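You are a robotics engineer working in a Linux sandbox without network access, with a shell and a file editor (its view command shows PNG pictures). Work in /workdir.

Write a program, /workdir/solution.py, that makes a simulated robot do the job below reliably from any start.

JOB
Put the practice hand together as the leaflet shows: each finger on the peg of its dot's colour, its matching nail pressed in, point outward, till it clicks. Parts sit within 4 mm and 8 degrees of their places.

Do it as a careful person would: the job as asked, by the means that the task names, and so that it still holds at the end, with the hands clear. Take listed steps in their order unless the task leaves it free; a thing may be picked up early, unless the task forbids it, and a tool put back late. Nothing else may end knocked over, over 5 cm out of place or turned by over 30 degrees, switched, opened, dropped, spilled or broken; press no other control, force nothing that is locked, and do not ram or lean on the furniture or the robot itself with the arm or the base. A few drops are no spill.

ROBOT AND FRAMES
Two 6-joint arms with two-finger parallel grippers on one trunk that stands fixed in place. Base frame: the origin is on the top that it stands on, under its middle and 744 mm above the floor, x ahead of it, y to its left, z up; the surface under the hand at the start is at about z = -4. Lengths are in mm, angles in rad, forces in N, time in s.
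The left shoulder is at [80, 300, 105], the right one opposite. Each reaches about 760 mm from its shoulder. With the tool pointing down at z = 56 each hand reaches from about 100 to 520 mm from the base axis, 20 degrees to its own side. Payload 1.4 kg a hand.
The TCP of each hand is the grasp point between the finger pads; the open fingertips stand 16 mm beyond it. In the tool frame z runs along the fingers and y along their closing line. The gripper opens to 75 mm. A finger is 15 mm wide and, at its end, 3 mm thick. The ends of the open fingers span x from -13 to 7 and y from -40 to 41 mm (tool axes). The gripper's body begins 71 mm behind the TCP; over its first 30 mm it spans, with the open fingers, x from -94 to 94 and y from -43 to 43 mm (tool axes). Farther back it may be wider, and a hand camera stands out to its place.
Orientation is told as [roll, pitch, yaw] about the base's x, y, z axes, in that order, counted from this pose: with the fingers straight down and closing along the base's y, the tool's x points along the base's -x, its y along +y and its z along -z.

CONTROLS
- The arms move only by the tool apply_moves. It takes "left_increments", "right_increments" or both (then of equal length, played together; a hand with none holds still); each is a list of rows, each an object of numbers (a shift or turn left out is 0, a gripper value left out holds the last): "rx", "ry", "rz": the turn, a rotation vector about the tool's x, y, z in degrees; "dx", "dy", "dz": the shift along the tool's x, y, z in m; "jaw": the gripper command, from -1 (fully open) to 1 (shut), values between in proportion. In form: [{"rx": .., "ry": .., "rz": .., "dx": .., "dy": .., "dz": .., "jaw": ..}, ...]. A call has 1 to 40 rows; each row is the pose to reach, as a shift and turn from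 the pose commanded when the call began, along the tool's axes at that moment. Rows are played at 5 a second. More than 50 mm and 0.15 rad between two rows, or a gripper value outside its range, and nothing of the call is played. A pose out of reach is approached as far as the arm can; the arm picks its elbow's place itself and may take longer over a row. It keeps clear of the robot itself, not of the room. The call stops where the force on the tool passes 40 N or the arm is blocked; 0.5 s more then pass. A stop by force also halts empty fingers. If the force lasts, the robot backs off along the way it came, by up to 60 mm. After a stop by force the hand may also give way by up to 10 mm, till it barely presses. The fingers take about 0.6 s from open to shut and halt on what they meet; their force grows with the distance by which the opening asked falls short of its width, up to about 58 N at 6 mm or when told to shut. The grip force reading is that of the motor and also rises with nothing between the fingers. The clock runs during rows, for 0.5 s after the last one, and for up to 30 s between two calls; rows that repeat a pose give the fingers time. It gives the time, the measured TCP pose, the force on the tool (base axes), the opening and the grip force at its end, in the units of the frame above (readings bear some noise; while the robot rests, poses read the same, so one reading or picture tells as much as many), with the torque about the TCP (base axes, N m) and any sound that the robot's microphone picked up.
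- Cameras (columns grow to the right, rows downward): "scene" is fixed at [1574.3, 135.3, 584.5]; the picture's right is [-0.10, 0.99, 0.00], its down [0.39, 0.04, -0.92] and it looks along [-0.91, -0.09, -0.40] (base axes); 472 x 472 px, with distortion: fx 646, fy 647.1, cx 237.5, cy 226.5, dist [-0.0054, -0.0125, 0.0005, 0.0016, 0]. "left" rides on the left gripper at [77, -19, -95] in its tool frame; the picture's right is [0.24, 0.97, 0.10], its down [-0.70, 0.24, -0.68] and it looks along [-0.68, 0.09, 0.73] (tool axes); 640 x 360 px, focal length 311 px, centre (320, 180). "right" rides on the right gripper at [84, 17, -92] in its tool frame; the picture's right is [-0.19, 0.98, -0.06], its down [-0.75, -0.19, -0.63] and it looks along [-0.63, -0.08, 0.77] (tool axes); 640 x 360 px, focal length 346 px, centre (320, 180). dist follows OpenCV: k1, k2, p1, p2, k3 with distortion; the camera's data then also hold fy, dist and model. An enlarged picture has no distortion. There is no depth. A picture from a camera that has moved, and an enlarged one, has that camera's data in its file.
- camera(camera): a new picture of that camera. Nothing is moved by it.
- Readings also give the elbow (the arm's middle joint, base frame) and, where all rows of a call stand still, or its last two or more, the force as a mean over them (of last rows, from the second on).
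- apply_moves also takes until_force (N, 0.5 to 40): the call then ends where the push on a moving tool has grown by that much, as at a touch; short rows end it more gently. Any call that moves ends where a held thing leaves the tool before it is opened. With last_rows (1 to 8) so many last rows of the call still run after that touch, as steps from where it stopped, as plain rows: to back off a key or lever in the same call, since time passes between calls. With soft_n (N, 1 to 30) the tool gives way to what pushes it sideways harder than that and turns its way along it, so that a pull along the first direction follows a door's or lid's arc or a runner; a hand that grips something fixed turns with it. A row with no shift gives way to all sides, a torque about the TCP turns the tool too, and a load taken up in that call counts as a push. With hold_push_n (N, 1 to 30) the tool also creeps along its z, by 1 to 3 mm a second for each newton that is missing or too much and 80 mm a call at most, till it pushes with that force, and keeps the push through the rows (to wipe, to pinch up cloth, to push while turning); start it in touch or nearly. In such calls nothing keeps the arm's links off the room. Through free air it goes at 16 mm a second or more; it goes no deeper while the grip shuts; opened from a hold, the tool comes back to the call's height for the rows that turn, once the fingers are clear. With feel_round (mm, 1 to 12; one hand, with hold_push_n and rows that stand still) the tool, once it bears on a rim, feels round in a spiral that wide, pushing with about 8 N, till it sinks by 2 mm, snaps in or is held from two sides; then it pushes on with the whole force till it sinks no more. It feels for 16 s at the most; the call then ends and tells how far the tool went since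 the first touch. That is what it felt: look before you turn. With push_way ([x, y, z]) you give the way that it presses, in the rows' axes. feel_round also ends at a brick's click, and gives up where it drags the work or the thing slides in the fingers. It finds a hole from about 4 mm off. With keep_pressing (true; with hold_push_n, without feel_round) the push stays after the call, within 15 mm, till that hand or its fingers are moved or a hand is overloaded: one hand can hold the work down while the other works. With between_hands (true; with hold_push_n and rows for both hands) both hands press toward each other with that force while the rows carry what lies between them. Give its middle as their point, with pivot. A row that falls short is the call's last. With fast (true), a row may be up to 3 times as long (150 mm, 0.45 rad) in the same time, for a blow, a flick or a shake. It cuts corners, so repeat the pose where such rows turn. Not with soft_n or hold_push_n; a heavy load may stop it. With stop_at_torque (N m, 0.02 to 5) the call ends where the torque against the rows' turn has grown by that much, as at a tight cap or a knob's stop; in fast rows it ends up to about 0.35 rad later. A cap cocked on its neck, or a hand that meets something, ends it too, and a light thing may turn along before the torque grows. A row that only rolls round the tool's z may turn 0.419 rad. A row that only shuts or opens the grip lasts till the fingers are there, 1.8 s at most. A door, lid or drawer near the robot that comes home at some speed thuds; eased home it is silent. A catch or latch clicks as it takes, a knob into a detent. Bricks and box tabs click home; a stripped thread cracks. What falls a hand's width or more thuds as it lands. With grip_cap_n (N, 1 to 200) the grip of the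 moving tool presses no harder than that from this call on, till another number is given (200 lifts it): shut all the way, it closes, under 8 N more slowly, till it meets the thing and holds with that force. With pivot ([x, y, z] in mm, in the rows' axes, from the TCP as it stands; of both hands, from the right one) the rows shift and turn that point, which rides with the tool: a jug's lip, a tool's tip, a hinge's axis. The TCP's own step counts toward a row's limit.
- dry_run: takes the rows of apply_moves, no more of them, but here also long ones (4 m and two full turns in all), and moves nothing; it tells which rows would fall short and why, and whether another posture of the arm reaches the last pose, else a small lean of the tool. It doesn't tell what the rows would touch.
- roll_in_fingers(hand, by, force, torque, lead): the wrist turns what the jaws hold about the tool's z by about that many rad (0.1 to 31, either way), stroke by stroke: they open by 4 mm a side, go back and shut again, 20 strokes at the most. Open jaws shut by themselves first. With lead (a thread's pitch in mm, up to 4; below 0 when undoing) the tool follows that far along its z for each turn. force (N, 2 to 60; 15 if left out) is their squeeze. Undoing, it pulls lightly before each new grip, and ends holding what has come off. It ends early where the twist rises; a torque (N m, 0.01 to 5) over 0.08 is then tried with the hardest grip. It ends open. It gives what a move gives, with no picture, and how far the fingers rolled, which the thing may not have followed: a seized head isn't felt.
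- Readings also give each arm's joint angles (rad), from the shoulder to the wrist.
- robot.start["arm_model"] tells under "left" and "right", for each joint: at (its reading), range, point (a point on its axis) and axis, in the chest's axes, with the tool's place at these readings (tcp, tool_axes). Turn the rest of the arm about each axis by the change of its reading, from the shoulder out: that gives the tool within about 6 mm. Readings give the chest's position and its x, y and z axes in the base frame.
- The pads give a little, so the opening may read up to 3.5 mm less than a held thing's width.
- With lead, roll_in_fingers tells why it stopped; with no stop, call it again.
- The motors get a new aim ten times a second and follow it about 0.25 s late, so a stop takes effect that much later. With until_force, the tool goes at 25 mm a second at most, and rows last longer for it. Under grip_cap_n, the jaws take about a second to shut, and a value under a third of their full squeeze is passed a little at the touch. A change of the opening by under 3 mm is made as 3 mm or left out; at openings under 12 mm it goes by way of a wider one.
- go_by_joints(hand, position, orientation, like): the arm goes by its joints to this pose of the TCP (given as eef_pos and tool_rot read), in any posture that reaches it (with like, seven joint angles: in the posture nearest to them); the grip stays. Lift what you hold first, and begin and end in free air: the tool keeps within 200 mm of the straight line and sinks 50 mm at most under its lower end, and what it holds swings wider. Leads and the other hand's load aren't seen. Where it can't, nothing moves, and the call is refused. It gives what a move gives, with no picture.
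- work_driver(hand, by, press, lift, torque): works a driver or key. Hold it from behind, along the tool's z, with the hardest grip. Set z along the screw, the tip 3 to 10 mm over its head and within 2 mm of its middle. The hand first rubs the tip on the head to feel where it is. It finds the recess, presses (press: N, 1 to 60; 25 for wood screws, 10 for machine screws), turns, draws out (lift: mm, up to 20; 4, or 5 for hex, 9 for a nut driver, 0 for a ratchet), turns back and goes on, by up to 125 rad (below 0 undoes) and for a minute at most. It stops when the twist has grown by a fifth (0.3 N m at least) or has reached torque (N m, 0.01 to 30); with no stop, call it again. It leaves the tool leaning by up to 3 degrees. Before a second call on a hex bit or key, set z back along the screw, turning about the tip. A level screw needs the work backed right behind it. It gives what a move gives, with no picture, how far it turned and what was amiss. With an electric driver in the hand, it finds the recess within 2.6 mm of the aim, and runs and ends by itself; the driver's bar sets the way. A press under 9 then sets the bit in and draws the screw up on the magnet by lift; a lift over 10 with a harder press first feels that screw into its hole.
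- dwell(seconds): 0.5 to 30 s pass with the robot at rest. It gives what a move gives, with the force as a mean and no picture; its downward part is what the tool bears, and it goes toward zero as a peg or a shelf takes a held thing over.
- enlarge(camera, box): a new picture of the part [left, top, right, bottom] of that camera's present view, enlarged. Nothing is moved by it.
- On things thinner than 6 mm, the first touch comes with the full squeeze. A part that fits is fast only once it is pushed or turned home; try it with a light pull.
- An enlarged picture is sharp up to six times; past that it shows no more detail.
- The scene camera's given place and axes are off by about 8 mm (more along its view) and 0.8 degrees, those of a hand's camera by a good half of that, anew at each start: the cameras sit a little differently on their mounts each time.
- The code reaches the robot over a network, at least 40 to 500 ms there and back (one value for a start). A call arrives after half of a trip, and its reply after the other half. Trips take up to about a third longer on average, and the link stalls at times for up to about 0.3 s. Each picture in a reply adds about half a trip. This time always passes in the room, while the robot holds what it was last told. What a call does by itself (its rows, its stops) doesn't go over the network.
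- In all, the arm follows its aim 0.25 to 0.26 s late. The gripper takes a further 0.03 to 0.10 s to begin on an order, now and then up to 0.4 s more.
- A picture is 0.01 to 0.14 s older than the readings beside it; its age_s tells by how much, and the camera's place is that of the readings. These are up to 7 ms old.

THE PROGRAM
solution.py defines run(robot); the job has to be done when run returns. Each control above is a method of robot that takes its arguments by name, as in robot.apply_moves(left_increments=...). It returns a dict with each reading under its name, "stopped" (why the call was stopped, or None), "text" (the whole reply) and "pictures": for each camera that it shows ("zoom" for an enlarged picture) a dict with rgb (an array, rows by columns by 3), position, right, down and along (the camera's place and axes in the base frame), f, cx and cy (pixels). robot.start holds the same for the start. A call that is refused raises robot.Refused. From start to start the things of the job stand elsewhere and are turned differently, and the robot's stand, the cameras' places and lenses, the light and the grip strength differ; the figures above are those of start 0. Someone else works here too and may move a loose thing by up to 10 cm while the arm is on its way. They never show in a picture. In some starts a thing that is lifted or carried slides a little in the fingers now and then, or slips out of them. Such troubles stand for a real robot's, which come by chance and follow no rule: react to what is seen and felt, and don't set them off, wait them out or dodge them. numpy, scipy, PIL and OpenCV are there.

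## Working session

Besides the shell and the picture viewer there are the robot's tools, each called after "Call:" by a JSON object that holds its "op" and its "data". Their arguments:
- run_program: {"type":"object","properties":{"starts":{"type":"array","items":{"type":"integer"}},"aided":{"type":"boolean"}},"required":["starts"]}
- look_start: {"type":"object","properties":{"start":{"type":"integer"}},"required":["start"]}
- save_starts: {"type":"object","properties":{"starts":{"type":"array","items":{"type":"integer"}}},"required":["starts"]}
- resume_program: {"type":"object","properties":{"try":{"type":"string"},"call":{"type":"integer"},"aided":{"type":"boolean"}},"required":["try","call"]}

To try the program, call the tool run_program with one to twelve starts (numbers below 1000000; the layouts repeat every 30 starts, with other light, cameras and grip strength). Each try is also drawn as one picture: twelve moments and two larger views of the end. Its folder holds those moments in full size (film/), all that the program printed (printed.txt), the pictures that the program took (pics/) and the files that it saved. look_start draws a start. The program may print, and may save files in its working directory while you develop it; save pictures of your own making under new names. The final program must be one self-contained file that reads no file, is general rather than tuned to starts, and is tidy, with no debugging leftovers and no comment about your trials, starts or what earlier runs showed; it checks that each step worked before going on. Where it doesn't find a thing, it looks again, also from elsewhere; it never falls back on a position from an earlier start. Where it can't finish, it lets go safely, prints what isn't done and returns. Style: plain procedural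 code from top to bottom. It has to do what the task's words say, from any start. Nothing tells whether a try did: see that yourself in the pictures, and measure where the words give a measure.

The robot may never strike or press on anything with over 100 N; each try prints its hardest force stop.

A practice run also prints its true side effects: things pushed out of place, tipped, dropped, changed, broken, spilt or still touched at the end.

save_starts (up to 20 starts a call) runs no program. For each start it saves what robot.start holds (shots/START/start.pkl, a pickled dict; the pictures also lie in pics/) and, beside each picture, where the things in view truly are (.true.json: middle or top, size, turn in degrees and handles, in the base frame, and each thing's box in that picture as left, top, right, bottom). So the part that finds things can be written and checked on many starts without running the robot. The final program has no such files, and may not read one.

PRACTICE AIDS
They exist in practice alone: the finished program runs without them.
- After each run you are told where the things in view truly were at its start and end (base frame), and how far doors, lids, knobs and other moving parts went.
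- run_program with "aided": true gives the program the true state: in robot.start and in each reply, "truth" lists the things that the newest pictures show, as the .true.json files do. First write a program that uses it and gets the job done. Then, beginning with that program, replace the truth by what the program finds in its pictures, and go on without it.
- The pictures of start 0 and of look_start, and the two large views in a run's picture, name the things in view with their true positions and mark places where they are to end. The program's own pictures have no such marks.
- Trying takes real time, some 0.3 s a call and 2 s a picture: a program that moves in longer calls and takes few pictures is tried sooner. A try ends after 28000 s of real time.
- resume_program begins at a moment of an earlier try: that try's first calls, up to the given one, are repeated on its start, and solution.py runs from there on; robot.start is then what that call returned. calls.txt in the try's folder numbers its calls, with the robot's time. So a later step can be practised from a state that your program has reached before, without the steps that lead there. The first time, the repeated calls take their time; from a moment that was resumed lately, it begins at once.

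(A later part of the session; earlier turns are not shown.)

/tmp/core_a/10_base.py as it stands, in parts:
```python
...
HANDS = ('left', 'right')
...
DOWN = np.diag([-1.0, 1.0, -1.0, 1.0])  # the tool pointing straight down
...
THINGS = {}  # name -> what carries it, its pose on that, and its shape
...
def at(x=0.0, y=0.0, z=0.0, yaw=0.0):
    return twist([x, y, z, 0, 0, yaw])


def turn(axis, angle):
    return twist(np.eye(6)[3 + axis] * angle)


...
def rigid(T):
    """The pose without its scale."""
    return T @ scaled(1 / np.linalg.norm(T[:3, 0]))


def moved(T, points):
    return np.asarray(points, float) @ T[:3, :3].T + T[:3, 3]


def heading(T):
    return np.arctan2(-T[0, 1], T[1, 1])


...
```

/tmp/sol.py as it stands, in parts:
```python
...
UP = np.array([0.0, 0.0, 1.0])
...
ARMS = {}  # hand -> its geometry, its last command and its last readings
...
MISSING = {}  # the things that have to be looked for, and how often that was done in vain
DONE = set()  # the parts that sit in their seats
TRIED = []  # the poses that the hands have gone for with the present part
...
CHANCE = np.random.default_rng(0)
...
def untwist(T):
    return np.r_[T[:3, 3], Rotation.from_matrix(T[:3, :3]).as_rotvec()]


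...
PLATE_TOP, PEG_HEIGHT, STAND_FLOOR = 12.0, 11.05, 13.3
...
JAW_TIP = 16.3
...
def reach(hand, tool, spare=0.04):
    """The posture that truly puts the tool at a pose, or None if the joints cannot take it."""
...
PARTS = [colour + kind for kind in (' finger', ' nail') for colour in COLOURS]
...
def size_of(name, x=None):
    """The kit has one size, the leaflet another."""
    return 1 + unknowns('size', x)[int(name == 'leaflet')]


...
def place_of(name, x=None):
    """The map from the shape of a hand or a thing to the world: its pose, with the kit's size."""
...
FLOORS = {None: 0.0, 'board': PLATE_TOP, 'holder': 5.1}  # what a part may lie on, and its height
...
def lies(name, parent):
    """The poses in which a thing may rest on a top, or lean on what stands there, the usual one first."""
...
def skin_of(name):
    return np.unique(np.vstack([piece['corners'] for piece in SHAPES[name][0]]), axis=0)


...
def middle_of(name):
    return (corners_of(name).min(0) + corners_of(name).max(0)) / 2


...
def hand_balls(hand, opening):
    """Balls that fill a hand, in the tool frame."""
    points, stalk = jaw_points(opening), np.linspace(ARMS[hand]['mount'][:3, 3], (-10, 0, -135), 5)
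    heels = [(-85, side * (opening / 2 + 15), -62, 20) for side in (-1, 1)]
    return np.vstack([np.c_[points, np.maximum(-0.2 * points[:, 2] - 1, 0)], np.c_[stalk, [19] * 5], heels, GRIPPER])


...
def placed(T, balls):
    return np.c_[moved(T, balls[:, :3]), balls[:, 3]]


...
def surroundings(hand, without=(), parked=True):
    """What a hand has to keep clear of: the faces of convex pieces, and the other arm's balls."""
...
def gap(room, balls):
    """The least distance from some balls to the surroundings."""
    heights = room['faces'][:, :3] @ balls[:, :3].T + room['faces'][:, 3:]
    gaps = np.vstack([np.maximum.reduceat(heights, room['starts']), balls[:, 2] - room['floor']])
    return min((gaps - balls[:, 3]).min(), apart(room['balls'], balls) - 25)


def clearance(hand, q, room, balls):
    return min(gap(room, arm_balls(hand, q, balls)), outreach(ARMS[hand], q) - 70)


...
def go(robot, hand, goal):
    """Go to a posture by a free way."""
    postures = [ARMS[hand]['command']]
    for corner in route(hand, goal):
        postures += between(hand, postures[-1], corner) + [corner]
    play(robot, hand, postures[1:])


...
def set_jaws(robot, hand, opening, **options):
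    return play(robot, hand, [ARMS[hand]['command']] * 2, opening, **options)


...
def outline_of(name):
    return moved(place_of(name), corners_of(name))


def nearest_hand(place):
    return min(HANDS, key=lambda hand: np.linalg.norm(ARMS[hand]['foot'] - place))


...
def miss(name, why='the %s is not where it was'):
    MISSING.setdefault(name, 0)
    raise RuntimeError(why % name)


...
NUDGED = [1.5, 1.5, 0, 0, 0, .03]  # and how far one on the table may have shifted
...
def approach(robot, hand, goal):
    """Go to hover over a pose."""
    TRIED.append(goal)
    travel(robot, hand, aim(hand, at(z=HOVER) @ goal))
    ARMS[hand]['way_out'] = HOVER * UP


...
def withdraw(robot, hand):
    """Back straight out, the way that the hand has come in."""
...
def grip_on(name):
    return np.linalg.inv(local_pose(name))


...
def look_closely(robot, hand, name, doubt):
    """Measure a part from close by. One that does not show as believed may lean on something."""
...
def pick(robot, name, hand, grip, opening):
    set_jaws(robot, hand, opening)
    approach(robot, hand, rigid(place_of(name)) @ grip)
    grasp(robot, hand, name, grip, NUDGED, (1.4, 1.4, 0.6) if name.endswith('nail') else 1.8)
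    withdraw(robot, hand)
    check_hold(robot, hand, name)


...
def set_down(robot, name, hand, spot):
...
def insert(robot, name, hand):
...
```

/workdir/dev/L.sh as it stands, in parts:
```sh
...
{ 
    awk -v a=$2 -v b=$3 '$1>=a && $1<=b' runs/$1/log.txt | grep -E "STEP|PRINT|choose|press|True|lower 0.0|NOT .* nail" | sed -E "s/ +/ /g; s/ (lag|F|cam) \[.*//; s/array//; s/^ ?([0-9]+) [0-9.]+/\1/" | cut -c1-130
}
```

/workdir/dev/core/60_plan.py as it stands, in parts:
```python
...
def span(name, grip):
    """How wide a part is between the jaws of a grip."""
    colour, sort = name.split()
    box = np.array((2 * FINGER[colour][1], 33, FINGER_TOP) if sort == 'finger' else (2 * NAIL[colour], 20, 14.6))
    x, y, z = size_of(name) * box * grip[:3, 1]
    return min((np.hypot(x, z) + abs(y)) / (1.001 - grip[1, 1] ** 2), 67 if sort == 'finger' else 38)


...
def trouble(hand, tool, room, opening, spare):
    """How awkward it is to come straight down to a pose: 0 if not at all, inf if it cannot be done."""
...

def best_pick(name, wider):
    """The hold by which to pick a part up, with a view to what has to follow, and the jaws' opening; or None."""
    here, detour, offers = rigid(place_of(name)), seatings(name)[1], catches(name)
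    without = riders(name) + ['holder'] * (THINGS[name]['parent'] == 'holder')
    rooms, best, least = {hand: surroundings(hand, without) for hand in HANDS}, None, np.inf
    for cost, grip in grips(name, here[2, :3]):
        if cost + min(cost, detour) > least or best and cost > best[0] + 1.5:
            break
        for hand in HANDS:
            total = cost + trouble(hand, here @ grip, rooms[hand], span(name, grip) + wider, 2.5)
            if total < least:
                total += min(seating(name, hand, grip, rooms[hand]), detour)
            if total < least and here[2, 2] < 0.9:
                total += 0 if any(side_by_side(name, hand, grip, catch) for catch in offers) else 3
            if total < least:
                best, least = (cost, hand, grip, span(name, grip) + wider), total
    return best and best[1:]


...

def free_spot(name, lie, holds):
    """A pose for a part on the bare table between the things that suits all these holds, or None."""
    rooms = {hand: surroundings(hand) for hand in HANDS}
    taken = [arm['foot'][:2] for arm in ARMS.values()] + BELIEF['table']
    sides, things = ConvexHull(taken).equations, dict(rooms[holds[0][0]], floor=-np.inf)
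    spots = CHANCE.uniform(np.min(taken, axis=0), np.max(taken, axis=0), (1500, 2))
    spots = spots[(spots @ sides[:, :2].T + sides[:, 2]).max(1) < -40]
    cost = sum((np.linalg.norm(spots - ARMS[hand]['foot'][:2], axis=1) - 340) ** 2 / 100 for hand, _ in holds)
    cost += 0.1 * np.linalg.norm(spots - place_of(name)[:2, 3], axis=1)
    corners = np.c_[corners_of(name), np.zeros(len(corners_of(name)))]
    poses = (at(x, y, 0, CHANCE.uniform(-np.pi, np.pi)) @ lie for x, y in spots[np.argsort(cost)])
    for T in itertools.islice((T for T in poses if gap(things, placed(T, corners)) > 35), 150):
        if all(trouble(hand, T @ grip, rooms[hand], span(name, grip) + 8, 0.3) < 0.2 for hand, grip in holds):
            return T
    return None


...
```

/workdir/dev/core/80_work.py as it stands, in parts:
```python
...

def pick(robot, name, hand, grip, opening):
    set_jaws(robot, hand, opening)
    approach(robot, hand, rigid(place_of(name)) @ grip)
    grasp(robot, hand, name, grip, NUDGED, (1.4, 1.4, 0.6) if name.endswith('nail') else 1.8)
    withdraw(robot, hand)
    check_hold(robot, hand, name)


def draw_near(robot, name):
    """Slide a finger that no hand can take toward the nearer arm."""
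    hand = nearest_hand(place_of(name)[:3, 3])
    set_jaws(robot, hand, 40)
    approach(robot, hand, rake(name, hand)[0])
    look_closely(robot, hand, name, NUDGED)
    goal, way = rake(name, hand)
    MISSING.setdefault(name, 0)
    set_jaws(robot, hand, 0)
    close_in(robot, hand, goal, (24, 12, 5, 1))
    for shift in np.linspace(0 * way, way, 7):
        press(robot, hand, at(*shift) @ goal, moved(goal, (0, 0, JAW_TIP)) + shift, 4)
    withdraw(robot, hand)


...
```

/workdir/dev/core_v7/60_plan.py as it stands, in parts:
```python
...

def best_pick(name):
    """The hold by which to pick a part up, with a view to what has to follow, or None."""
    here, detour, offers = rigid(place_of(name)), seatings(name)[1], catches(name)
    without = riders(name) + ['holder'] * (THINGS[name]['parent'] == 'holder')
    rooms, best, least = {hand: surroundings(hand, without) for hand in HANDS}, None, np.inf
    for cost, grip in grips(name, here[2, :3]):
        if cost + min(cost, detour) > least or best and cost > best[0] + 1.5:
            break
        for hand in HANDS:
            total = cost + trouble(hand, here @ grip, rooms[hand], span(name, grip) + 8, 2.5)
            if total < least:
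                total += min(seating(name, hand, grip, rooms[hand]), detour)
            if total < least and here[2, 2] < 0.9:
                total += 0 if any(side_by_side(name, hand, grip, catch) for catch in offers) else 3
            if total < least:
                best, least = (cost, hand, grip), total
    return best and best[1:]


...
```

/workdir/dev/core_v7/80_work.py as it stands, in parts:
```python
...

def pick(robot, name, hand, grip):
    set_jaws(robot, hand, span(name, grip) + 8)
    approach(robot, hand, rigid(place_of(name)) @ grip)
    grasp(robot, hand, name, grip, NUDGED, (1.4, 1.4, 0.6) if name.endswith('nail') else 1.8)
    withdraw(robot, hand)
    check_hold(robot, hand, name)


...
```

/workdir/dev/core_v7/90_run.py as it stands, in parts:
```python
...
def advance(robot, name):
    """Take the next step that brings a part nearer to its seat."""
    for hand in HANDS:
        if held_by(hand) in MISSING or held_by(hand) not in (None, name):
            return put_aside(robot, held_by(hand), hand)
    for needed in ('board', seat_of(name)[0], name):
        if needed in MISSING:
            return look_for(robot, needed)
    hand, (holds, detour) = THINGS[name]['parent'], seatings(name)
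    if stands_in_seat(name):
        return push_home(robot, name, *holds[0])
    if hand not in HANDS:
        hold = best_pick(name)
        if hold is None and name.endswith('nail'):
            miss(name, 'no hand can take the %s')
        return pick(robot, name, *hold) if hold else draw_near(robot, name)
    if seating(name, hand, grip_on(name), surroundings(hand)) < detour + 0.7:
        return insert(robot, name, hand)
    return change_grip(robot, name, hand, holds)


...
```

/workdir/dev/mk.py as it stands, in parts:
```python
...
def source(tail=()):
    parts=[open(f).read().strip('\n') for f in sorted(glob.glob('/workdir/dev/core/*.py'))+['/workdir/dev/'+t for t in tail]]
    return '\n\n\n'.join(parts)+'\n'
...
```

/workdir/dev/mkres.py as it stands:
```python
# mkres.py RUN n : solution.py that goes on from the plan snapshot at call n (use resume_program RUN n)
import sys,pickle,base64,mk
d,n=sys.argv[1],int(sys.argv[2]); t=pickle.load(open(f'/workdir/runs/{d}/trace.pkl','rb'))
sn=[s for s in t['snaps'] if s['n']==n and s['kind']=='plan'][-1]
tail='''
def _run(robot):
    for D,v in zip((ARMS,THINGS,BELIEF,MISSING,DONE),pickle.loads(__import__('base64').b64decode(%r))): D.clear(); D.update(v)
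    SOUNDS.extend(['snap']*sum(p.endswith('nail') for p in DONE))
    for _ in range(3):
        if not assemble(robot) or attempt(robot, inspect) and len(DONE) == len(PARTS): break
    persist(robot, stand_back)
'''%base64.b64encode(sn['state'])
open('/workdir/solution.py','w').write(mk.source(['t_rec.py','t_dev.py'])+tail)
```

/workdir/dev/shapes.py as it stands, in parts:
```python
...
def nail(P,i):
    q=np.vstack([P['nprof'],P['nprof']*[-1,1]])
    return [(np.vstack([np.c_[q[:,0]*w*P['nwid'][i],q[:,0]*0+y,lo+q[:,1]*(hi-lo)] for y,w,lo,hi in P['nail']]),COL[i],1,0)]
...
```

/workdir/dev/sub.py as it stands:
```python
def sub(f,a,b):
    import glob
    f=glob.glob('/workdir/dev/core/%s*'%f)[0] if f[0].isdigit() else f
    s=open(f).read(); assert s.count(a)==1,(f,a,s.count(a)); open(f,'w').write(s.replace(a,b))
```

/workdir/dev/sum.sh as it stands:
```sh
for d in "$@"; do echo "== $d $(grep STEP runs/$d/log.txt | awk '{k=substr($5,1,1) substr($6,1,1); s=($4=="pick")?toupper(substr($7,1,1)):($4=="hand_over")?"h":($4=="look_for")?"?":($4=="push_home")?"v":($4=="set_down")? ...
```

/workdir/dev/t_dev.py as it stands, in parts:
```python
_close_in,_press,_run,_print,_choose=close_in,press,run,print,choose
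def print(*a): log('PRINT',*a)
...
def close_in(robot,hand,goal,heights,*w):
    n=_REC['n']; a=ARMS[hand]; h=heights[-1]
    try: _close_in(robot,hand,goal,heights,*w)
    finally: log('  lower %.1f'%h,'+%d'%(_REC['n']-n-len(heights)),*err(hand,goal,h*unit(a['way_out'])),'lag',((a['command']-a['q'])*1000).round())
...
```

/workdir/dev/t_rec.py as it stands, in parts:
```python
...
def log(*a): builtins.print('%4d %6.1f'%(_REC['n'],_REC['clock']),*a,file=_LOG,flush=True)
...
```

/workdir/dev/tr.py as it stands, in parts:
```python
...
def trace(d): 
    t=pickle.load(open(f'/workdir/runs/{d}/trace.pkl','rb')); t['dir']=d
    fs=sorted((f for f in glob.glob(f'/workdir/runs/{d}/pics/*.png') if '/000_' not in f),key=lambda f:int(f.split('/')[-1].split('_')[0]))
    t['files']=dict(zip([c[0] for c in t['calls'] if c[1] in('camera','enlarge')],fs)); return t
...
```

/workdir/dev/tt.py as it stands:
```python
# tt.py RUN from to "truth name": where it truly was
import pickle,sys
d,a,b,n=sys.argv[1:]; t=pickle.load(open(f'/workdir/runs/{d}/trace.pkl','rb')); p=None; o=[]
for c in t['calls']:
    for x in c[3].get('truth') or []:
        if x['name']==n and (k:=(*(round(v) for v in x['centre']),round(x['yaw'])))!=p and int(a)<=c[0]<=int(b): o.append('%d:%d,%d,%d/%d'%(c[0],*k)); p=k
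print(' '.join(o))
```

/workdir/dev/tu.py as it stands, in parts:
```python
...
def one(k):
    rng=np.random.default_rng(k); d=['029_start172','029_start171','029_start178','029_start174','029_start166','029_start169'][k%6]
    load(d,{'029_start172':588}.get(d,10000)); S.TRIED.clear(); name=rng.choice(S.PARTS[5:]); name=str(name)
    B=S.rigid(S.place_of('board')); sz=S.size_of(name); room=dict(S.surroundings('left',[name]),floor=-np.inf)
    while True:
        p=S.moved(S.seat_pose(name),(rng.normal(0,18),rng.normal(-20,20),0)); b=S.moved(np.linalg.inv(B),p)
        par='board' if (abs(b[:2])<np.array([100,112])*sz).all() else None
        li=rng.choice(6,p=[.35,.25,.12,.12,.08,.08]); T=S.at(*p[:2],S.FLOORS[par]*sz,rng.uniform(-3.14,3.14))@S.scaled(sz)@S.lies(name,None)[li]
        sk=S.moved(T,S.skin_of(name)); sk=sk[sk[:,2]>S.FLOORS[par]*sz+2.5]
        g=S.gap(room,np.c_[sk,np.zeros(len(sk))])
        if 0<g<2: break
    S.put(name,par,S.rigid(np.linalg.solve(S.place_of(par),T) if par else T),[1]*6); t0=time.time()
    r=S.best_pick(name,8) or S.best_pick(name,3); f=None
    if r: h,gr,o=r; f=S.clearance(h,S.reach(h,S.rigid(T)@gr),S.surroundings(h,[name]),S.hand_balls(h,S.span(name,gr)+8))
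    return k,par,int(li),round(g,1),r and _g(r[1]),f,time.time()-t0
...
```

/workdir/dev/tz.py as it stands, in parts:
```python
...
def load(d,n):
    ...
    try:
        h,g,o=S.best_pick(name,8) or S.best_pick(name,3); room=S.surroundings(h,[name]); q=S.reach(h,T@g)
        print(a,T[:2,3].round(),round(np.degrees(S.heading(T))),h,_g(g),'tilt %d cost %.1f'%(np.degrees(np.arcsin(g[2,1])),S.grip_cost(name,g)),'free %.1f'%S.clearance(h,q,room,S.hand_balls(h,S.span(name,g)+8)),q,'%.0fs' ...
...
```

```bash
cd /workdir/dev; cp /tmp/core_a/60_plan.py core/60_plan.py; python3 - <<'E'
from sub import sub
sub('60','''def rake(name, hand):''','''def end_to_end(name):
    """The hold and the opening with which to pick up a nail whose sides are blocked, or None."""
    here, opening, options = rigid(place_of(name)), 40 * size_of(name), []
    x, y, _ = moved(place_of(name), middle_of(name))
    sole = at(x, y, FLOORS.get(THINGS[name]['parent'], PLATE_TOP) * size_of(name) + 0.3, heading(here))
    for hand in HANDS:
        room = surroundings(hand, [name])
        for lean, yaw in itertools.product(np.arange(-4, 5) * 0.15, (0, np.pi)):
            tool = sole @ at(z=5 * abs(lean)) @ turn(1, lean) @ DOWN @ at(z=-JAW_TIP, yaw=yaw)
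            options.append((8 * lean ** 2 + trouble(hand, tool, room, opening, 0.3), hand, tool))
    cost, hand, tool = min(options, key=lambda option: option[0])
    return (hand, np.linalg.solve(here, tool), opening) if cost < np.inf else None


def rake(name, hand):''')
sub('90','''        hold = best_pick(name, 8) or best_pick(name, 3)
        if hold is None and name.endswith('nail'):''','''        nail = name.endswith('nail')
        hold = best_pick(name, 8) or nail and end_to_end(name) or best_pick(name, 3)
        if hold is None and nail:''')
E
cat core/10_base.py; sed -i "s/r=S.best_pick(name,8) or/r=S.best_pick(name,8) or S.end_to_end(name) or/" tu.py; OMP_NUM_THREADS=1 python3 tu.py 80;  python3 mkres.py 029_start172 615
```

```text
"""Put the practice hand together: five fingers on their pegs, then five nails into the tips.

The hand cameras find the things by their colours and measure them by their outlines. One Kalman
filter holds where the things lie, how large they are and how far the arms' readings are off, so
the arms are steered in true places. The world frame is the base frame with z = 0 on the table.
"""
import functools
import itertools
import re

import cv2
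import numpy as np
from scipy.spatial import ConvexHull
from scipy.spatial.distance import cdist
from scipy.spatial.transform import Rotation

HANDS = ('left', 'right')
COLOURS = ('teal', 'blue', 'yellow', 'purple', 'red')  # in the order of the leaflet's steps
UP = np.array([0.0, 0.0, 1.0])
DOWN = np.diag([-1.0, 1.0, -1.0, 1.0])  # the tool pointing straight down

ARMS = {}  # hand -> its geometry, its last command and its last readings
THINGS = {}  # name -> what carries it, its pose on that, and its shape
BELIEF = {}  # the filter: mean 'x', covariance 'cov', and each unknown's 'slot' in them
MISSING = {}  # the things that have to be looked for, and how often that was done in vain
DONE = set()  # the parts that sit in their seats
TRIED = []  # the poses that the hands have gone for with the present part
SOUNDS = []  # what has been heard
CHANCE = np.random.default_rng(0)


# ---------------------------------------------------------------- geometry

def pose(rotation, position):
    T = np.eye(4)
    T[:3, :3], T[:3, 3] = rotation, position
    return T


def twist(d):
    """The pose given by a shift and a rotation vector."""
    return pose(cv2.Rodrigues(np.array(d[3:], float))[0], d[:3])


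def untwist(T):
    return np.r_[T[:3, 3], Rotation.from_matrix(T[:3, :3]).as_rotvec()]


def how_far(A, B):
    """The distance and the angle between two poses."""
    return np.linalg.norm(untwist(np.linalg.solve(A, B)).reshape(2, 3), axis=1)


def at(x=0.0, y=0.0, z=0.0, yaw=0.0):
    return twist([x, y, z, 0, 0, yaw])


def turn(axis, angle):
    return twist(np.eye(6)[3 + axis] * angle)


def scaled(factor):
    return np.diag([factor, factor, factor, 1.0])


def rigid(T):
    """The pose without its scale."""
    return T @ scaled(1 / np.linalg.norm(T[:3, 0]))


def moved(T, points):
    return np.asarray(points, float) @ T[:3, :3].T + T[:3, 3]


def heading(T):
    return np.arctan2(-T[0, 1], T[1, 1])


def unit(v):
    return v / np.linalg.norm(v)


def other_hand(hand):
    return HANDS[hand == HANDS[0]]
None 0 5 none 1 tight 1 long 1 | None 1 2 none 0 tight 0 long 0 | None 2 1 none 0 tight 0 long 0 | None 3 2 none 1 tight 0 long 0 | None 4 2 none 0 tight 0 long 0 | None 5 2 none 0 tight 0 long 0 | 
board 0 23 none 1 tight 0 long 0 | board 1 19 none 0 tight 1 long 0 | board 2 9 none 0 tight 0 long 0 | board 3 6 none 1 tight 0 long 0 | board 4 5 none 0 tight 0 long 1 | board 5 4 none 0 tight 0 long 0 | 
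[(25, '[ 0.  -6.8  2.7] p-14 r-17 k55 r'), (44, '[ 6.3 -7.   4.6] p0 r90 k-57 r')] none [7, 11, 23, 66] time [1.22 3.99 6.43]
```

Call:
{"op": "resume_program", "data": {"try": "029_start172", "call": 615, "aided": true}}

```text
start 172: the program ran to its end; ended at 1316 s after 488 calls; force stops 0; side effects: none; picture: runs/032_start172/film.png
truly, at the start (base frame, mm): practice hand board middle [372.0, -37.0, 18.0], turned -80.0 degrees; practice thumb middle [228.0, 247.0, 2.0], turned 96.0 degrees; practice index finger middle [465.0, 200.0, 2.0], turned 97.0 degrees; practice middle finger middle [162.0, -20.0, 2.0], turned 12.0 degrees; practice ring finger middle [372.0, 167.0, 2.0], turned 76.0 degrees; practice little finger middle [326.0, 250.0, 2.0], turned -19.0 degrees; red false nail middle [376.0, -205.0, 10.0], turned -90.0 degrees; yellow false nail middle [445.0, -205.0, 10.0], turned -90.0 degrees; teal false nail middle [307.0, -205.0, 10.0], turned -90.0 degrees; blue false nail middle [411.0, -250.0, 10.0], turned -90.0 degrees; purple false nail middle [342.0, -249.0, 10.0], turned -90.0 degrees; nail holder middle [381.0, -227.0, 2.0], turned -90.0 degrees; leaflet middle [637.0, -9.0, 119.0], turned -88.0 degrees
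truly, at the end (base frame, mm): practice hand board middle [373.0, -37.0, 18.0], turned -79.0 degrees; practice thumb middle [406.0, -88.0, 14.0], turned -28.0 degrees; practice index finger middle [347.0, -73.0, 14.0], turned -60.0 degrees; practice middle finger middle [329.0, -46.0, 14.0], turned -74.0 degrees; practice ring finger middle [330.0, -15.0, 14.0], turned -87.0 degrees; practice little finger middle [343.0, 16.0, 14.0], turned -105.0 degrees; red false nail middle [395.0, -146.0, -3.0], turned 85.0 degrees; yellow false nail middle [315.0, -91.0, 16.0], turned -61.0 degrees; teal false nail middle [289.0, -58.0, 16.0], turned -75.0 degrees; blue false nail middle [291.0, -17.0, 16.0], turned -89.0 degrees; purple false nail middle [314.0, 24.0, 16.0], turned -105.0 degrees; nail holder middle [378.0, -230.0, 2.0], turned -90.0 degrees
9 done 488 calls 694 s
```

```bash
cd /workdir; grep -E "STEP [^l]|PRINT|TEXT|lower 0|choose" runs/032_start172/log.txt | sed -E 's/ +/ /g; s/ (cam|lag) .*//; s/^ ([0-9]+) [0-9.]+/\1/; s/red nail //; s/array//' | cut -c1-80 | head -24
```

```text
12 STEP pick right [ 0. -14.9 6.3] p-16 r10 k0 r None w8
16 PRINT the lies otherwise than it seemed
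17 STEP pick right [ 0.3 -6.8 3.5] p-11 r56 k55 t None w-29
35 lower 0.0 +6 [-0.4 0.6 4.7] [ 0.1 -0.8 0.1]
35 PRINT something is in the way of the right hand
59 STEP pick right [ 0. -14.9 6.3] p-16 r10 k0 r None w8
63 PRINT the lies otherwise than it seemed
64 STEP pick right [ 0.3 -6.8 3.5] p-11 r56 k55 t None w-29
82 lower 0.0 +6 [0. 1. 5.4] [ 0.1 -0.9 -0.1]
82 PRINT something is in the way of the right hand
95 STEP pick right [ 1.7 -13.9 3.7] p16 r30 k0 r None w8
99 PRINT the lies otherwise than it seemed
100 STEP pick right [ 0.9 -14.8 4.2] p0 r20 k0 r None w8
118 lower 0.0 +6 [1. 0.5 8.9] [-0.6 -0.7 -0.1]
118 PRINT something is in the way of the right hand
217 STEP pick right [ -2.6 -14.3 3.6] p8 r-41 k0 r None w3
221 PRINT the lies otherwise than it seemed
222 STEP pick right [-0.1 -6.5 5.1] p-8 r40 k56 t None w-29
240 lower 0.0 +6 [-0.9 0.3 4.9] [ 0.1 -0.4 0.1]
240 PRINT something is in the way of the right hand
264 STEP pick right [ 0. -14.9 6.3] p-16 r10 k0 r None w8
274 PRINT the lies otherwise than it seemed
287 STEP pick right [ -0.1 -14.6 7. ] p-24 r10 k0 r None w8
291 PRINT the lies otherwise than it seemed
```

```bash
cd /workdir/dev; python3 - <<'E'
from sub import sub
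import re
s=open('core/60_plan.py').read()
a=s.index('def end_to_end(name):'); b=s.index('def free_spot(')
s=s[:a]+'''def open_way(name, room):
    """The level shift that best gets a part clear of what stands around it."""
    rim = np.array([(x, y, outline_of(name)[:, 2].min() + 10, 0) for x, y, _ in outline_of(name)])
    ways, room = [30 * at(yaw=yaw)[:3, 0] for yaw in CHANCE.uniform(-np.pi, np.pi, 24)], dict(room, floor=-np.inf)
    return max(ways, key=lambda way: sum(gap(room, placed(at(*share * way), rim)) for share in (0.2, 0.5, 1)))


def rake(name, hand):
    """The pose in which a hand's shut jaws bear on a part, and the way that they slide it from there.

    A far finger is hooked over its back toward the arm. A hemmed-in part is drawn by its top into the open.
    """
    middle, top = moved(place_of(name), middle_of(name)), moved(place_of(name), skin_of(name))[:, 2].max()
    x, y, _ = middle - ARMS[hand]['foot']
    out, room = at(*middle[:2], yaw=np.arctan2(y, x)), surroundings(hand, set(PARTS) - DONE)
    strokes = [(12, 20 * size_of(name), 0.4, -60 * out[:3, 0])] * (name.endswith('finger') and np.hypot(x, y) > 470)
    for beyond, height, least_lean, way in strokes + [(0, top - 3, 0, open_way(name, surroundings(hand, [name])))]:
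        for yaw, lean, roll in itertools.product((0, -0.3, 0.3, -1, 1), np.arange(least_lean, 1.25, 0.05), (-1, 1)):
            tool = out @ at(beyond, 0, height, yaw) @ turn(1, -lean) @ DOWN @ at(z=-JAW_TIP, yaw=roll * np.pi / 2)
            if all(trouble(hand, at(*shift) @ tool, room, 0, 8 if beyond else 4) < 5 for shift in (-way / 12, way)):
                return tool, way
    return miss(name, 'no hand can reach the %s')


'''+s[b:]
s=s.replace("* (name.endswith('finger') and np.hypot(x, y) > 470)","if name.endswith('finger') and np.hypot(x, y) > 470 else []")
open('core/60_plan.py','w').write(s)
sub('60','''def best_pick(name, wider):
    """The hold by which to pick a part up, with a view to what has to follow, and the jaws' opening; or None."""''','''def best_pick(name):
    """The hold by which to pick a part up, with a view to what has to follow, or None."""''')
sub('60','''span(name, grip) + wider, 2.5)''','''span(name, grip) + 8, 2.5)''')
sub('60','''(cost, hand, grip, span(name, grip) + wider), total''','''(cost, hand, grip), total''')
sub('80','''def pick(robot, name, hand, grip, opening):
    set_jaws(robot, hand, opening)''','''def pick(robot, name, hand, grip):
    set_jaws(robot, hand, span(name, grip) + 8)''')
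sub('80','"""Slide a finger that no hand can take toward the nearer arm."""','"""Slide a part that no hand can take to where one can."""')
sub('90','''        nail = name.endswith('nail')
        hold = best_pick(name, 8) or nail and end_to_end(name) or best_pick(name, 3)
        if hold is None and nail:
            miss(name, 'no hand can take the %s')
''','''        hold = best_pick(name)
''')
E
sed -i "s/_wrap('pick',.*/_wrap('pick',lambda n,h,g:(n,h,_g(g),THINGS[n]['parent']))/" t_dev.py
sed -i "s/h,g,o=S.best_pick(name,8) or S.best_pick(name,3);/h,g=S.best_pick(name);/" tz.py
sed -i "s/r=S.best_pick(name,8).*; f=None/r=S.best_pick(name); f=None\n    if not r:\n        try: S.rake(name,S.nearest_hand(T[:3,3]))\n        except RuntimeError: print('no rake',k)/; s/h,gr,o=r;/h,gr=r;/" tu.py; OMP_NUM_THREADS=1 python3 tu.py 80;  python3 mkres.py 029_start172 615
```

```text
no rake 11
no rake 7
no rake 23
no rake 44
None 0 5 none 2 tight 0 long 0 | None 1 2 none 0 tight 0 long 0 | None 2 1 none 0 tight 0 long 0 | None 3 2 none 1 tight 0 long 0 | None 4 2 none 0 tight 0 long 0 | None 5 2 none 0 tight 0 long 0 | 
board 0 23 none 1 tight 0 long 0 | board 1 19 none 1 tight 0 long 0 | board 2 9 none 0 tight 0 long 0 | board 3 6 none 1 tight 0 long 0 | board 4 5 none 1 tight 0 long 0 | board 5 4 none 0 tight 0 long 0 | 
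[] none [7, 11, 23, 25, 44, 62, 66] time [1.21 4.03 6.65]
```

Call:
{"op": "resume_program", "data": {"try": "029_start172", "call": 615, "aided": true}}

```text
start 172: the program ran to its end; ended at 849 s after 131 calls; force stops 0; side effects: none; picture: runs/033_start172/film.png
truly, at the start (base frame, mm): practice hand board middle [372.0, -37.0, 18.0], turned -80.0 degrees; practice thumb middle [228.0, 247.0, 2.0], turned 96.0 degrees; practice index finger middle [465.0, 200.0, 2.0], turned 97.0 degrees; practice middle finger middle [162.0, -20.0, 2.0], turned 12.0 degrees; practice ring finger middle [372.0, 167.0, 2.0], turned 76.0 degrees; practice little finger middle [326.0, 250.0, 2.0], turned -19.0 degrees; red false nail middle [376.0, -205.0, 10.0], turned -90.0 degrees; yellow false nail middle [445.0, -205.0, 10.0], turned -90.0 degrees; teal false nail middle [307.0, -205.0, 10.0], turned -90.0 degrees; blue false nail middle [411.0, -250.0, 10.0], turned -90.0 degrees; purple false nail middle [342.0, -249.0, 10.0], turned -90.0 degrees; nail holder middle [381.0, -227.0, 2.0], turned -90.0 degrees; leaflet middle [637.0, -9.0, 119.0], turned -88.0 degrees
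truly, at the end (base frame, mm): practice hand board middle [372.0, -37.0, 18.0], turned -79.0 degrees; practice thumb middle [406.0, -89.0, 14.0], turned -26.0 degrees; practice index finger middle [347.0, -73.0, 14.0], turned -60.0 degrees; practice middle finger middle [329.0, -46.0, 14.0], turned -74.0 degrees; practice ring finger middle [330.0, -15.0, 14.0], turned -87.0 degrees; practice little finger middle [343.0, 16.0, 14.0], turned -105.0 degrees; red false nail middle [394.0, -114.0, 16.0], turned -27.0 degrees; yellow false nail middle [315.0, -91.0, 16.0], turned -61.0 degrees; teal false nail middle [289.0, -58.0, 16.0], turned -75.0 degrees; blue false nail middle [291.0, -17.0, 16.0], turned -89.0 degrees; nail holder middle [378.0, -230.0, 2.0], turned -90.0 degrees
10 done 131 calls 191 s
```

```bash
cd /workdir; grep -E "STEP [^l]|PRINT|TEXT|lower [01].0|choose|press 4" runs/033_start172/log.txt | sed -E 's/ +/ /g; s/ (cam|lag|rel) .*//; s/^ ([0-9]+) [0-9.]+/\1/; s/red nail //; s/array//' | cut -c1-90 | head -24;  python3 dev/tt.py 033_start172 1 70 "red false nail" | cut -c1-400; cd dev; cat > /tmp/tu2.py <<'E'
import sys; sys.path.insert(0,'.')
import tu; from tu import *
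for k in (7,11,23,44):
    rec=[]; rk=S.rake; tr=S.trouble
    def rake(name,h):
        T=S.place_of(name); print(k,name,S.moved(T,S.middle_of(name)).round(),'top',S.moved(T,S.skin_of(name))[:,2].max().round(1),S.untwist(np.linalg.inv(S.rigid(S.place_of('board')))@S.rigid(T)),S.size_of(name))
        def trouble(h,tool,room,*a):
            q=S.reach(h,tool,.06); rec.append(-99 if q is None else S.clearance(h,q,room,S.hand_balls(h,0))); return tr(h,tool,room,*a)
        S.trouble=trouble
        try: return rk(name,h)
        finally: S.trouble=tr
    S.rake=rake; one(k); S.rake=rk; print(np.sort(rec)[::-1][:8])
E
python3 /tmp/tu2.py
```

```text
12 STEP pick right [ 0. -14.9 6.3] p-16 r10 k0 r None
16 PRINT the lies otherwise than it seemed
17 STEP draw_near red nail
26 lower 1.0 +0 [-0.4 -0.7 0.4] [-0.3 -0. 0. ]
27 press 4 -1.1 [ 0.2 1.4 -1.1] [ 0. -0.3 -0.1] F [0.1, -0.3, 3.5] 0.0
28 press 4 -1.3 [-3. 3.1 -1.3] [-0.1 -0.3 -0.3] F [-1.1, -0.2, 4.9] 0.0
29 press 4 -1.6 [-3.7 4.4 -1.6] [-0.1 -0.7 -0.5] F [-3.4, -1.0, 1.2] 0.0
30 press 4 -2.3 [-3.4 5.5 -2.3] [-0.1 -0.8 -0.6] F [-2.4, -0.2, 1.7] 0.0
31 press 4 -2.9 [-3.9 7. -2.9] [-0.2 -1.1 -0.6] F [-0.4, 0.2, 1.9] 0.0
32 press 4 -4.0 [-3.8 7. -4. ] [-0.2 -1.3 -0.6] F [-2.8, -0.3, 1.0] 0.0
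33 press 4 -8.6 [-4.7 3.5 -8.6] [-0.9 -1.2 -0.3] F [-0.7, -0.2, 1.6] 0.0
47 STEP pick right [ 0. -14.9 6.1] p-8 r0 k0 r None
60 lower 0.0 +1 [-0.7 -0.2 -0.1] [ 0.3 0.2 -0.3]
64 STEP set_down right [ 0.3 -14.7 5.9] p-7 r0 k1 r [195. 26. 1. 12. -12. -90.]
76 STEP pick right [ 0. -2.4 5.8] p0 r0 k0 t None
89 lower 0.0 +0 [ 0.3 -0.1 -0.2] [ 0.1 -0.1 -0.1]
93 STEP insert right [ 0.1 -1.7 4.7] p0 r0 k0 t
110 press 4 0.9 [ 0.2 -0.2 0.9] [-0.2 0.1 0.2] F [1.9, 0.7, 5.9] 15.1
112 TEXT ['heard: snap'] None
118 STEP inspect
1:395,-146,-3/85 27:395,-147,-4/86 29:395,-147,-3/86 31:395,-147,-4/86 33:396,-148,-4/89 61:396,-149,-4/87 62:393,-149,29/87 65:241,-2,59/-118 66:195,25,39/-90 69:193,25,13/-90 70:194,25,3/-90
7 red nail [462.  -5.   3.] top 10.3 [105.43 -20.9    0.98   0.01  -0.4   -3.06] 0.9335601223444476
no rake 7
[-1.24 -1.26 -1.31 -1.35 -1.35 -1.45 -1.55 -1.62]
11 teal nail [396.  62.  16.] top 23.7 [ 14.9  -65.58  12.95  -1.02  -0.13  -2.71] 0.999240991313692
no rake 11
[-1.62 -1.65 -1.65 -1.66 -1.66 -1.67 -1.67 -1.67]
23 teal nail [402.  66.  16.] top 23.0 [ 18.28 -56.6   13.03   0.26   0.03   0.21] 0.999240991313692
no rake 23
[-1.66 -1.76 -1.83 -1.85 -1.85 -1.86 -1.87 -1.87]
44 purple nail [336.  51.  19.] top 25.4 [-83.95 -24.27  18.79   0.14   1.57  -0.15] 1.013629165437201
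no rake 44
[-1.62 -1.62 -1.62 -1.63 -1.63 -1.63 -1.63 -1.66]
```

```bash
cd /workdir/dev; python3 - <<'E'
from sub import sub
s=open('core/60_plan.py').read()
a=s.index('def open_way('); b=s.index('def free_spot(')
s=s[:a]+'''def shoves(name, room):
    """Free strokes that push a hemmed-in part into the open, the best first: their start, and their way."""
    skin, room, strokes = moved(place_of(name), skin_of(name)), dict(room, floor=-np.inf), []
    middle = np.r_[moved(place_of(name), middle_of(name))[:2], skin[:, 2].min() + 2]
    for yaw, aside in CHANCE.uniform((-np.pi, -4), (np.pi, 4), (200, 2)):
        way, across = at(yaw=yaw)[:3, :2].T
        start = middle + aside * across + (((skin - middle) @ way).min() - 9) * way
        gaps = [gap(room, np.array([[*start + gone * way + 8 * UP, 0]])) for gone in range(-5, 56, 10)]
        if min(gaps) > 5.5:
            strokes.append((min(gaps) + min(gaps[-1], 20) / 4, start, 40 * way))
    return [stroke[1:] for stroke in sorted(strokes, key=lambda stroke: -stroke[0])[:12]]


def rake(name, hand):
    """The pose from which a hand's shut jaws slide a part, and the way that they go.

    A far finger is hooked over its back and drawn toward the arm; any other part is pushed.
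    """
    middle = moved(place_of(name), middle_of(name))
    x, y, _ = middle - ARMS[hand]['foot']
    out = at(yaw=np.arctan2(y, x))
    if name.endswith('finger') and np.hypot(x, y) > 470:
        room, spare, leans, rolls = surroundings(hand, PARTS), 8, np.arange(0.4, 1.25, 0.05), (-3, 3)
        strokes = [(np.r_[middle[:2], 20 * size_of(name)] + 12 * out[:3, 0], -60 * out[:3, 0])]
    else:
        room, spare, leans, rolls = surroundings(hand, [name]), 6, (0, 0.3), range(-6, 6)
        strokes = shoves(name, room)
    for (start, way), yaw, lean, roll in itertools.product(strokes, (0, -0.3, 0.3), leans, rolls):
        tool = at(*start, yaw) @ out @ turn(1, -lean) @ DOWN @ at(z=-JAW_TIP, yaw=roll * np.pi / 6)
        if all(trouble(hand, at(*share * way) @ tool, room, 0, spare) < 5 for share in (-0.08, 1, 0.5)):
            return tool, way
    return miss(name, 'no hand can reach the %s')


'''+s[b:]
open('core/60_plan.py','w').write(s)
E
OMP_NUM_THREADS=1 python3 tu.py 80; grep -n "def draw_near" -A16 core/80_work.py; grep STEP ../runs/029_start172/log.txt | grep -m2 nail
```

```text
None 0 5 none 2 tight 0 long 0 | None 1 2 none 0 tight 0 long 0 | None 2 1 none 0 tight 0 long 0 | None 3 2 none 1 tight 0 long 0 | None 4 2 none 0 tight 0 long 0 | None 5 2 none 0 tight 0 long 0 | 
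board 0 23 none 1 tight 0 long 0 | board 1 19 none 1 tight 0 long 0 | board 2 9 none 0 tight 0 long 0 | board 3 6 none 1 tight 0 long 0 | board 4 5 none 1 tight 0 long 0 | board 5 4 none 0 tight 0 long 0 | 
[] none [7, 11, 23, 25, 44, 62, 66] time [1.12 4.04 6.38]
108:def draw_near(robot, name):
109-    """Slide a part that no hand can take to where one can."""
110-    hand = nearest_hand(place_of(name)[:3, 3])
111-    set_jaws(robot, hand, 40)
112-    approach(robot, hand, rake(name, hand)[0])
113-    look_closely(robot, hand, name, NUDGED)
114-    goal, way = rake(name, hand)
115-    MISSING.setdefault(name, 0)
116-    set_jaws(robot, hand, 0)
117-    close_in(robot, hand, goal, (24, 12, 5, 1))
118-    for shift in np.linspace(0 * way, way, 7):
119-        press(robot, hand, at(*shift) @ goal, moved(goal, (0, 0, JAW_TIP)) + shift, 4)
120-    withdraw(robot, hand)
121-
122-
123-def set_down(robot, name, hand, spot):
124-    approach(robot, hand, spot @ grip_on(name))
 381  422.7 STEP look_for teal nail 0
 393  428.0 STEP look_for teal nail 1
```

```bash
cd /workdir/dev; python3 - <<'E'
from sub import sub
sub('80','''    hand = nearest_hand(place_of(name)[:3, 3])
    set_jaws(robot, hand, 40)
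    approach(robot, hand, rake(name, hand)[0])
    look_closely(robot, hand, name, NUDGED)
    goal, way = rake(name, hand)
''','''    before = centre_of(name)
    hand = nearest_hand(before)
    goal, way, force = rake(name, hand)
    set_jaws(robot, hand, 40)
    approach(robot, hand, goal)
    look_closely(robot, hand, name, NUDGED)
    goal = at(*centre_of(name) - before) @ goal
''')
sub('80','+ shift, 4)','+ shift, force)')
sub('50','''def held_by(hand):''','''def centre_of(name):
    return moved(place_of(name), middle_of(name))


def held_by(hand):''')
sub('60',"np.r_[moved(place_of(name), middle_of(name))[:2], skin","np.r_[centre_of(name)[:2], skin")
sub('60','''    """The pose from which a hand's shut jaws slide a part, and the way that they go.
''','''    """The pose from which a hand's shut jaws slide a part, the way that they go, and how hard they bear down.
''')
sub('60','''    middle = moved(place_of(name), middle_of(name))
    x, y, _ = middle - ARMS[hand]['foot']
''','''    x, y, _ = centre_of(name) - ARMS[hand]['foot']
''')
sub('60',"room, spare, leans, rolls = surroundings(hand, PARTS), 8,","room, spare, force, leans, rolls = surroundings(hand, PARTS), 8, 4,")
sub('60',"room, spare, leans, rolls = surroundings(hand, [name]), 6,","room, spare, force, leans, rolls = surroundings(hand, [name]), 6, 0,")
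sub('60',"np.r_[middle[:2], 20","np.r_[centre_of(name)[:2], 20")
sub('60',"            return tool, way\n","            return tool, way, force\n")
E
cat > t_wall.py <<'E'
_advance=advance; _HURT=set()
def advance(robot,name):
    if name in _HURT or name in MISSING or 'holder' in MISSING or name.endswith('finger'): return _advance(robot,name)
    _HURT.add(name); rng=np.random.default_rng(len(_HURT)+SEED)
    hand,grip=best_pick(name); pick(robot,name,hand,grip); grip=grip_on(name); B=rigid(place_of('board')); sz=size_of(name); room=surroundings(hand)
    for _ in range(500):
        k=rng.integers(4); E=B@at(yaw=k*np.pi/2)@at((103,115)[k%2]*sz,rng.uniform(-80,80))
        spot=E@at(27,0,0,rng.uniform(-3.14,3.14))@at(0,7)@lies(name,None)[0]
        tool=E@at(55,0,2,np.pi*rng.integers(2)+np.pi/2)@DOWN@at(z=-JAW_TIP); way=-41*E[:3,0]
        if trouble(hand,spot@grip,room,28,2)<.5 and all(trouble(hand,at(*s*way)@tool,room,6,1)<.5 for s in (0,1)): break
    try: set_down(robot,name,hand,spot)
    except RuntimeError: pass
    set_jaws(robot,hand,6); approach(robot,hand,tool); MISSING.setdefault(name,0); close_in(robot,hand,tool,(24,12,5,1))
    for s in np.linspace(0*way,way,7): _press(robot,hand,at(*s)@tool,moved(tool,(0,0,JAW_TIP))+s,0)
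    _press(robot,hand,at(*.8*way)@tool,tool[:3,3],0)
    withdraw(robot,hand); TRIED.clear(); log('PRINT ---- WALL',name)
E
python3 - <<'E'
s=open('mkres.py').read()
s=s.replace("mk.source(['t_rec.py','t_dev.py'])+tail","mk.source(['t_rec.py','t_dev.py']+sys.argv[3:4])+tail+'SEED=%s\\n'%(sys.argv[4:5] or [0])[0]")
open('mkres.py','w').write(s)
E
python3 mkres.py 029_start172 381 t_wall.py 0
```

```text
(no output)
```

Call:
{"op": "resume_program", "data": {"try": "029_start172", "call": 381, "aided": true}}

```text
start 172: the program ran to its end; ended at 1785 s after 1078 calls; force stops 0; side effects: none; picture: runs/034_start172/film.png
truly, at the start (base frame, mm): practice hand board middle [372.0, -37.0, 18.0], turned -80.0 degrees; practice thumb middle [228.0, 247.0, 2.0], turned 96.0 degrees; practice index finger middle [465.0, 200.0, 2.0], turned 97.0 degrees; practice middle finger middle [162.0, -20.0, 2.0], turned 12.0 degrees; practice ring finger middle [372.0, 167.0, 2.0], turned 76.0 degrees; practice little finger middle [326.0, 250.0, 2.0], turned -19.0 degrees; red false nail middle [376.0, -205.0, 10.0], turned -90.0 degrees; yellow false nail middle [445.0, -205.0, 10.0], turned -90.0 degrees; teal false nail middle [307.0, -205.0, 10.0], turned -90.0 degrees; blue false nail middle [411.0, -250.0, 10.0], turned -90.0 degrees; purple false nail middle [342.0, -249.0, 10.0], turned -90.0 degrees; nail holder middle [381.0, -227.0, 2.0], turned -90.0 degrees; leaflet middle [637.0, -9.0, 119.0], turned -88.0 degrees
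truly, at the end (base frame, mm): practice hand board middle [375.0, -33.0, 18.0], turned -78.0 degrees; practice thumb middle [410.0, -84.0, 14.0], turned -26.0 degrees; practice index finger middle [349.0, -69.0, 14.0], turned -62.0 degrees; practice middle finger middle [332.0, -44.0, 14.0], turned -72.0 degrees; practice ring finger middle [331.0, -13.0, 14.0], turned -85.0 degrees; practice little finger middle [344.0, 18.0, 14.0], turned -103.0 degrees; red false nail middle [398.0, -109.0, 16.0], turned -27.0 degrees; yellow false nail middle [317.0, -86.0, 16.0], turned -60.0 degrees; teal false nail middle [291.0, -57.0, 16.0], turned -73.0 degrees; blue false nail middle [293.0, -16.0, 16.0], turned -87.0 degrees; purple false nail middle [315.0, 25.0, 16.0], turned -101.0 degrees; nail holder middle [377.0, -224.0, 2.0], turned -90.0 degrees
10 done 1078 calls 1367 s
```

```bash
cd /workdir; N=60 W=90 bash dev/sum.sh 034_start172
```

```text
== 034_start172 ? tn:R_?R?R?dd?d?R_Lii bn:R_?R?R?R?R_?Rh_?Liv yn:R_?Li pn:R_?d?R?L?d?Li rn:R_?d?d?Ri :I
 54 485.8 PRINT ---- WALL teal nail
 85 521.5 PRINT something is in the way of the right hand
 118 565.5 PRINT something is in the way of the right hand
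 135 591.8 PRINT the teal nail lies otherwise than it seemed
 136 595.4 PRINT no hand can reach the teal nail
 247 735.6 PRINT the teal nail has not gone into its seat
 318 823.0 PRINT ---- WALL blue nail
 350 856.6 PRINT the jaws have missed the blue nail
 372 883.0 PRINT the blue nail is not where it was
 398 915.1 PRINT the jaws have missed the blue nail
 441 964.2 PRINT the blue nail is not where it was
 509 1057.1 PRINT the blue nail is not where it was
 564 1121.0 PRINT the blue nail is not home yet
 640 1214.4 PRINT ---- WALL yellow nail
 738 1341.3 PRINT ---- WALL purple nail
 799 1417.1 PRINT the jaws have missed the purple nail
 823 1451.1 PRINT the purple nail is not where it was
 955 1629.1 PRINT ---- WALL red nail
```

```bash
cd /workdir; cp -r dev/core dev/core_v8; cat > /tmp/sv.py <<'E'
import pickle,re,sys,numpy as np
d=sys.argv[1]; t=pickle.load(open(f'/workdir/runs/{d}/trace.pkl','rb'))
def tr(name,n):
    H=[x for m,_,_,r in t['calls'] if m<=n for x in r.get('truth') or [] if x['name']==name]; return H[-1]
def rel(c,n):
    b=tr('practice hand board',n); x=tr(c+' false nail',n); k=[a for a in b if 'turn' in a or 'yaw' in a][0]
    a=np.radians(b[k]); v=np.array(x['centre'][:2])-b['centre'][:2]
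    return '%d,%d,%d/%d'%(v@[np.cos(a),np.sin(a)],v@[-np.sin(a),np.cos(a)],x['centre'][2],(x[k]-b[k]+180)%360-180)
S=[(int(m[1]),m[2],m[3],m[4]) for m in re.finditer(r' *(\d+) +[\d.]+ STEP (\w+) (\w+) nail(.*)',open(f'/workdir/runs/{d}/log.txt').read())]
for (n,k,c,rest),(n2,*_) in zip(S,S[1:]):
    if k=='draw_near' or k=='pick' and 'holder' not in rest: print(n,k[:4],c,rel(c,n),'->',rel(c,n2+2),re.sub(' +',' ',rest)[:45])
E
python3 /tmp/sv.py 034_start172
```

```text
66 pick teal -67,-116,-3/110 -> -67,-116,-3/110  right [ 0.3 -2. 7.8] p-24 r-20 k0 t None
99 pick teal -67,-116,-3/110 -> -67,-116,-3/110  right [ 0.4 -1.9 8. ] p-24 r-20 k0 t None
131 draw teal -67,-116,-3/110 -> -67,-116,-3/110 
136 draw teal -67,-116,-3/110 -> -67,-116,-3/110 
148 draw teal -67,-116,-3/110 -> -38,-117,-3/111 
177 pick teal -38,-117,-3/111 -> -60,-176,36/144  right [ 0.2 -2.2 7.5] p-24 r-20 k0 t None
211 pick teal -61,-178,-4/144 -> 3,-87,55/5  left [ 0. -2.4 5.8] p0 r0 k0 r None
330 pick blue 110,47,-3/47 -> 110,48,-3/41  right [ 0.2 -2.3 6.4] p8 r20 k0 t None
363 pick blue 110,48,-3/41 -> 110,48,-3/41  right [ 0. -2.4 6.9] p16 r0 k0 t None
385 pick blue 110,48,-3/41 -> 119,63,-3/-145  right [ 0. -14.8 6.1] p8 r0 k0 t None
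411 pick blue 119,63,-3/-145 -> -106,-175,47/-40  right [ 0. -14.8 7.7] p0 r180 k0 t None
454 pick blue -111,-172,-3/-34 -> -31,-12,109/175  right [ 0. -2.4 7.4] p-8 r180 k0 t None
521 pick blue -149,-12,-3/-46 -> -34,-74,57/-8  left [-0.1 -2.4 6.6] p-8 r-20 k0 t None
653 pick yellow -54,-123,-4/0 -> 41,-69,60/19  left [ 0. -2.4 5.8] p0 r0 k0 r None
751 draw purple 74,-115,-3/88 -> 48,-116,-3/111 
781 pick purple 48,-116,-3/111 -> 50,-114,-3/89  right [ 0.1 -2.3 7.3] p-9 r-24 k15 t None
813 pick purple 50,-114,-3/89 -> 50,-114,-3/89  left [ 1.2 -0.9 8.9] p-32 r-32 k-15 r None
837 draw purple 50,-114,-3/89 -> 83,-123,-3/33 
867 pick purple 83,-123,-3/33 -> -67,-49,59/-25  left [ 0. -2.4 7. ] p-9 r-24 k15 t None
968 draw red -106,-65,-4/-3 -> -106,-97,-4/7 
997 draw red -106,-97,-4/7 -> -104,-130,-4/10 
1026 pick red -104,-130,-4/10 -> 77,4,53/49  right [ 0. -2.4 5.8] p0 r0 k0 t None
```

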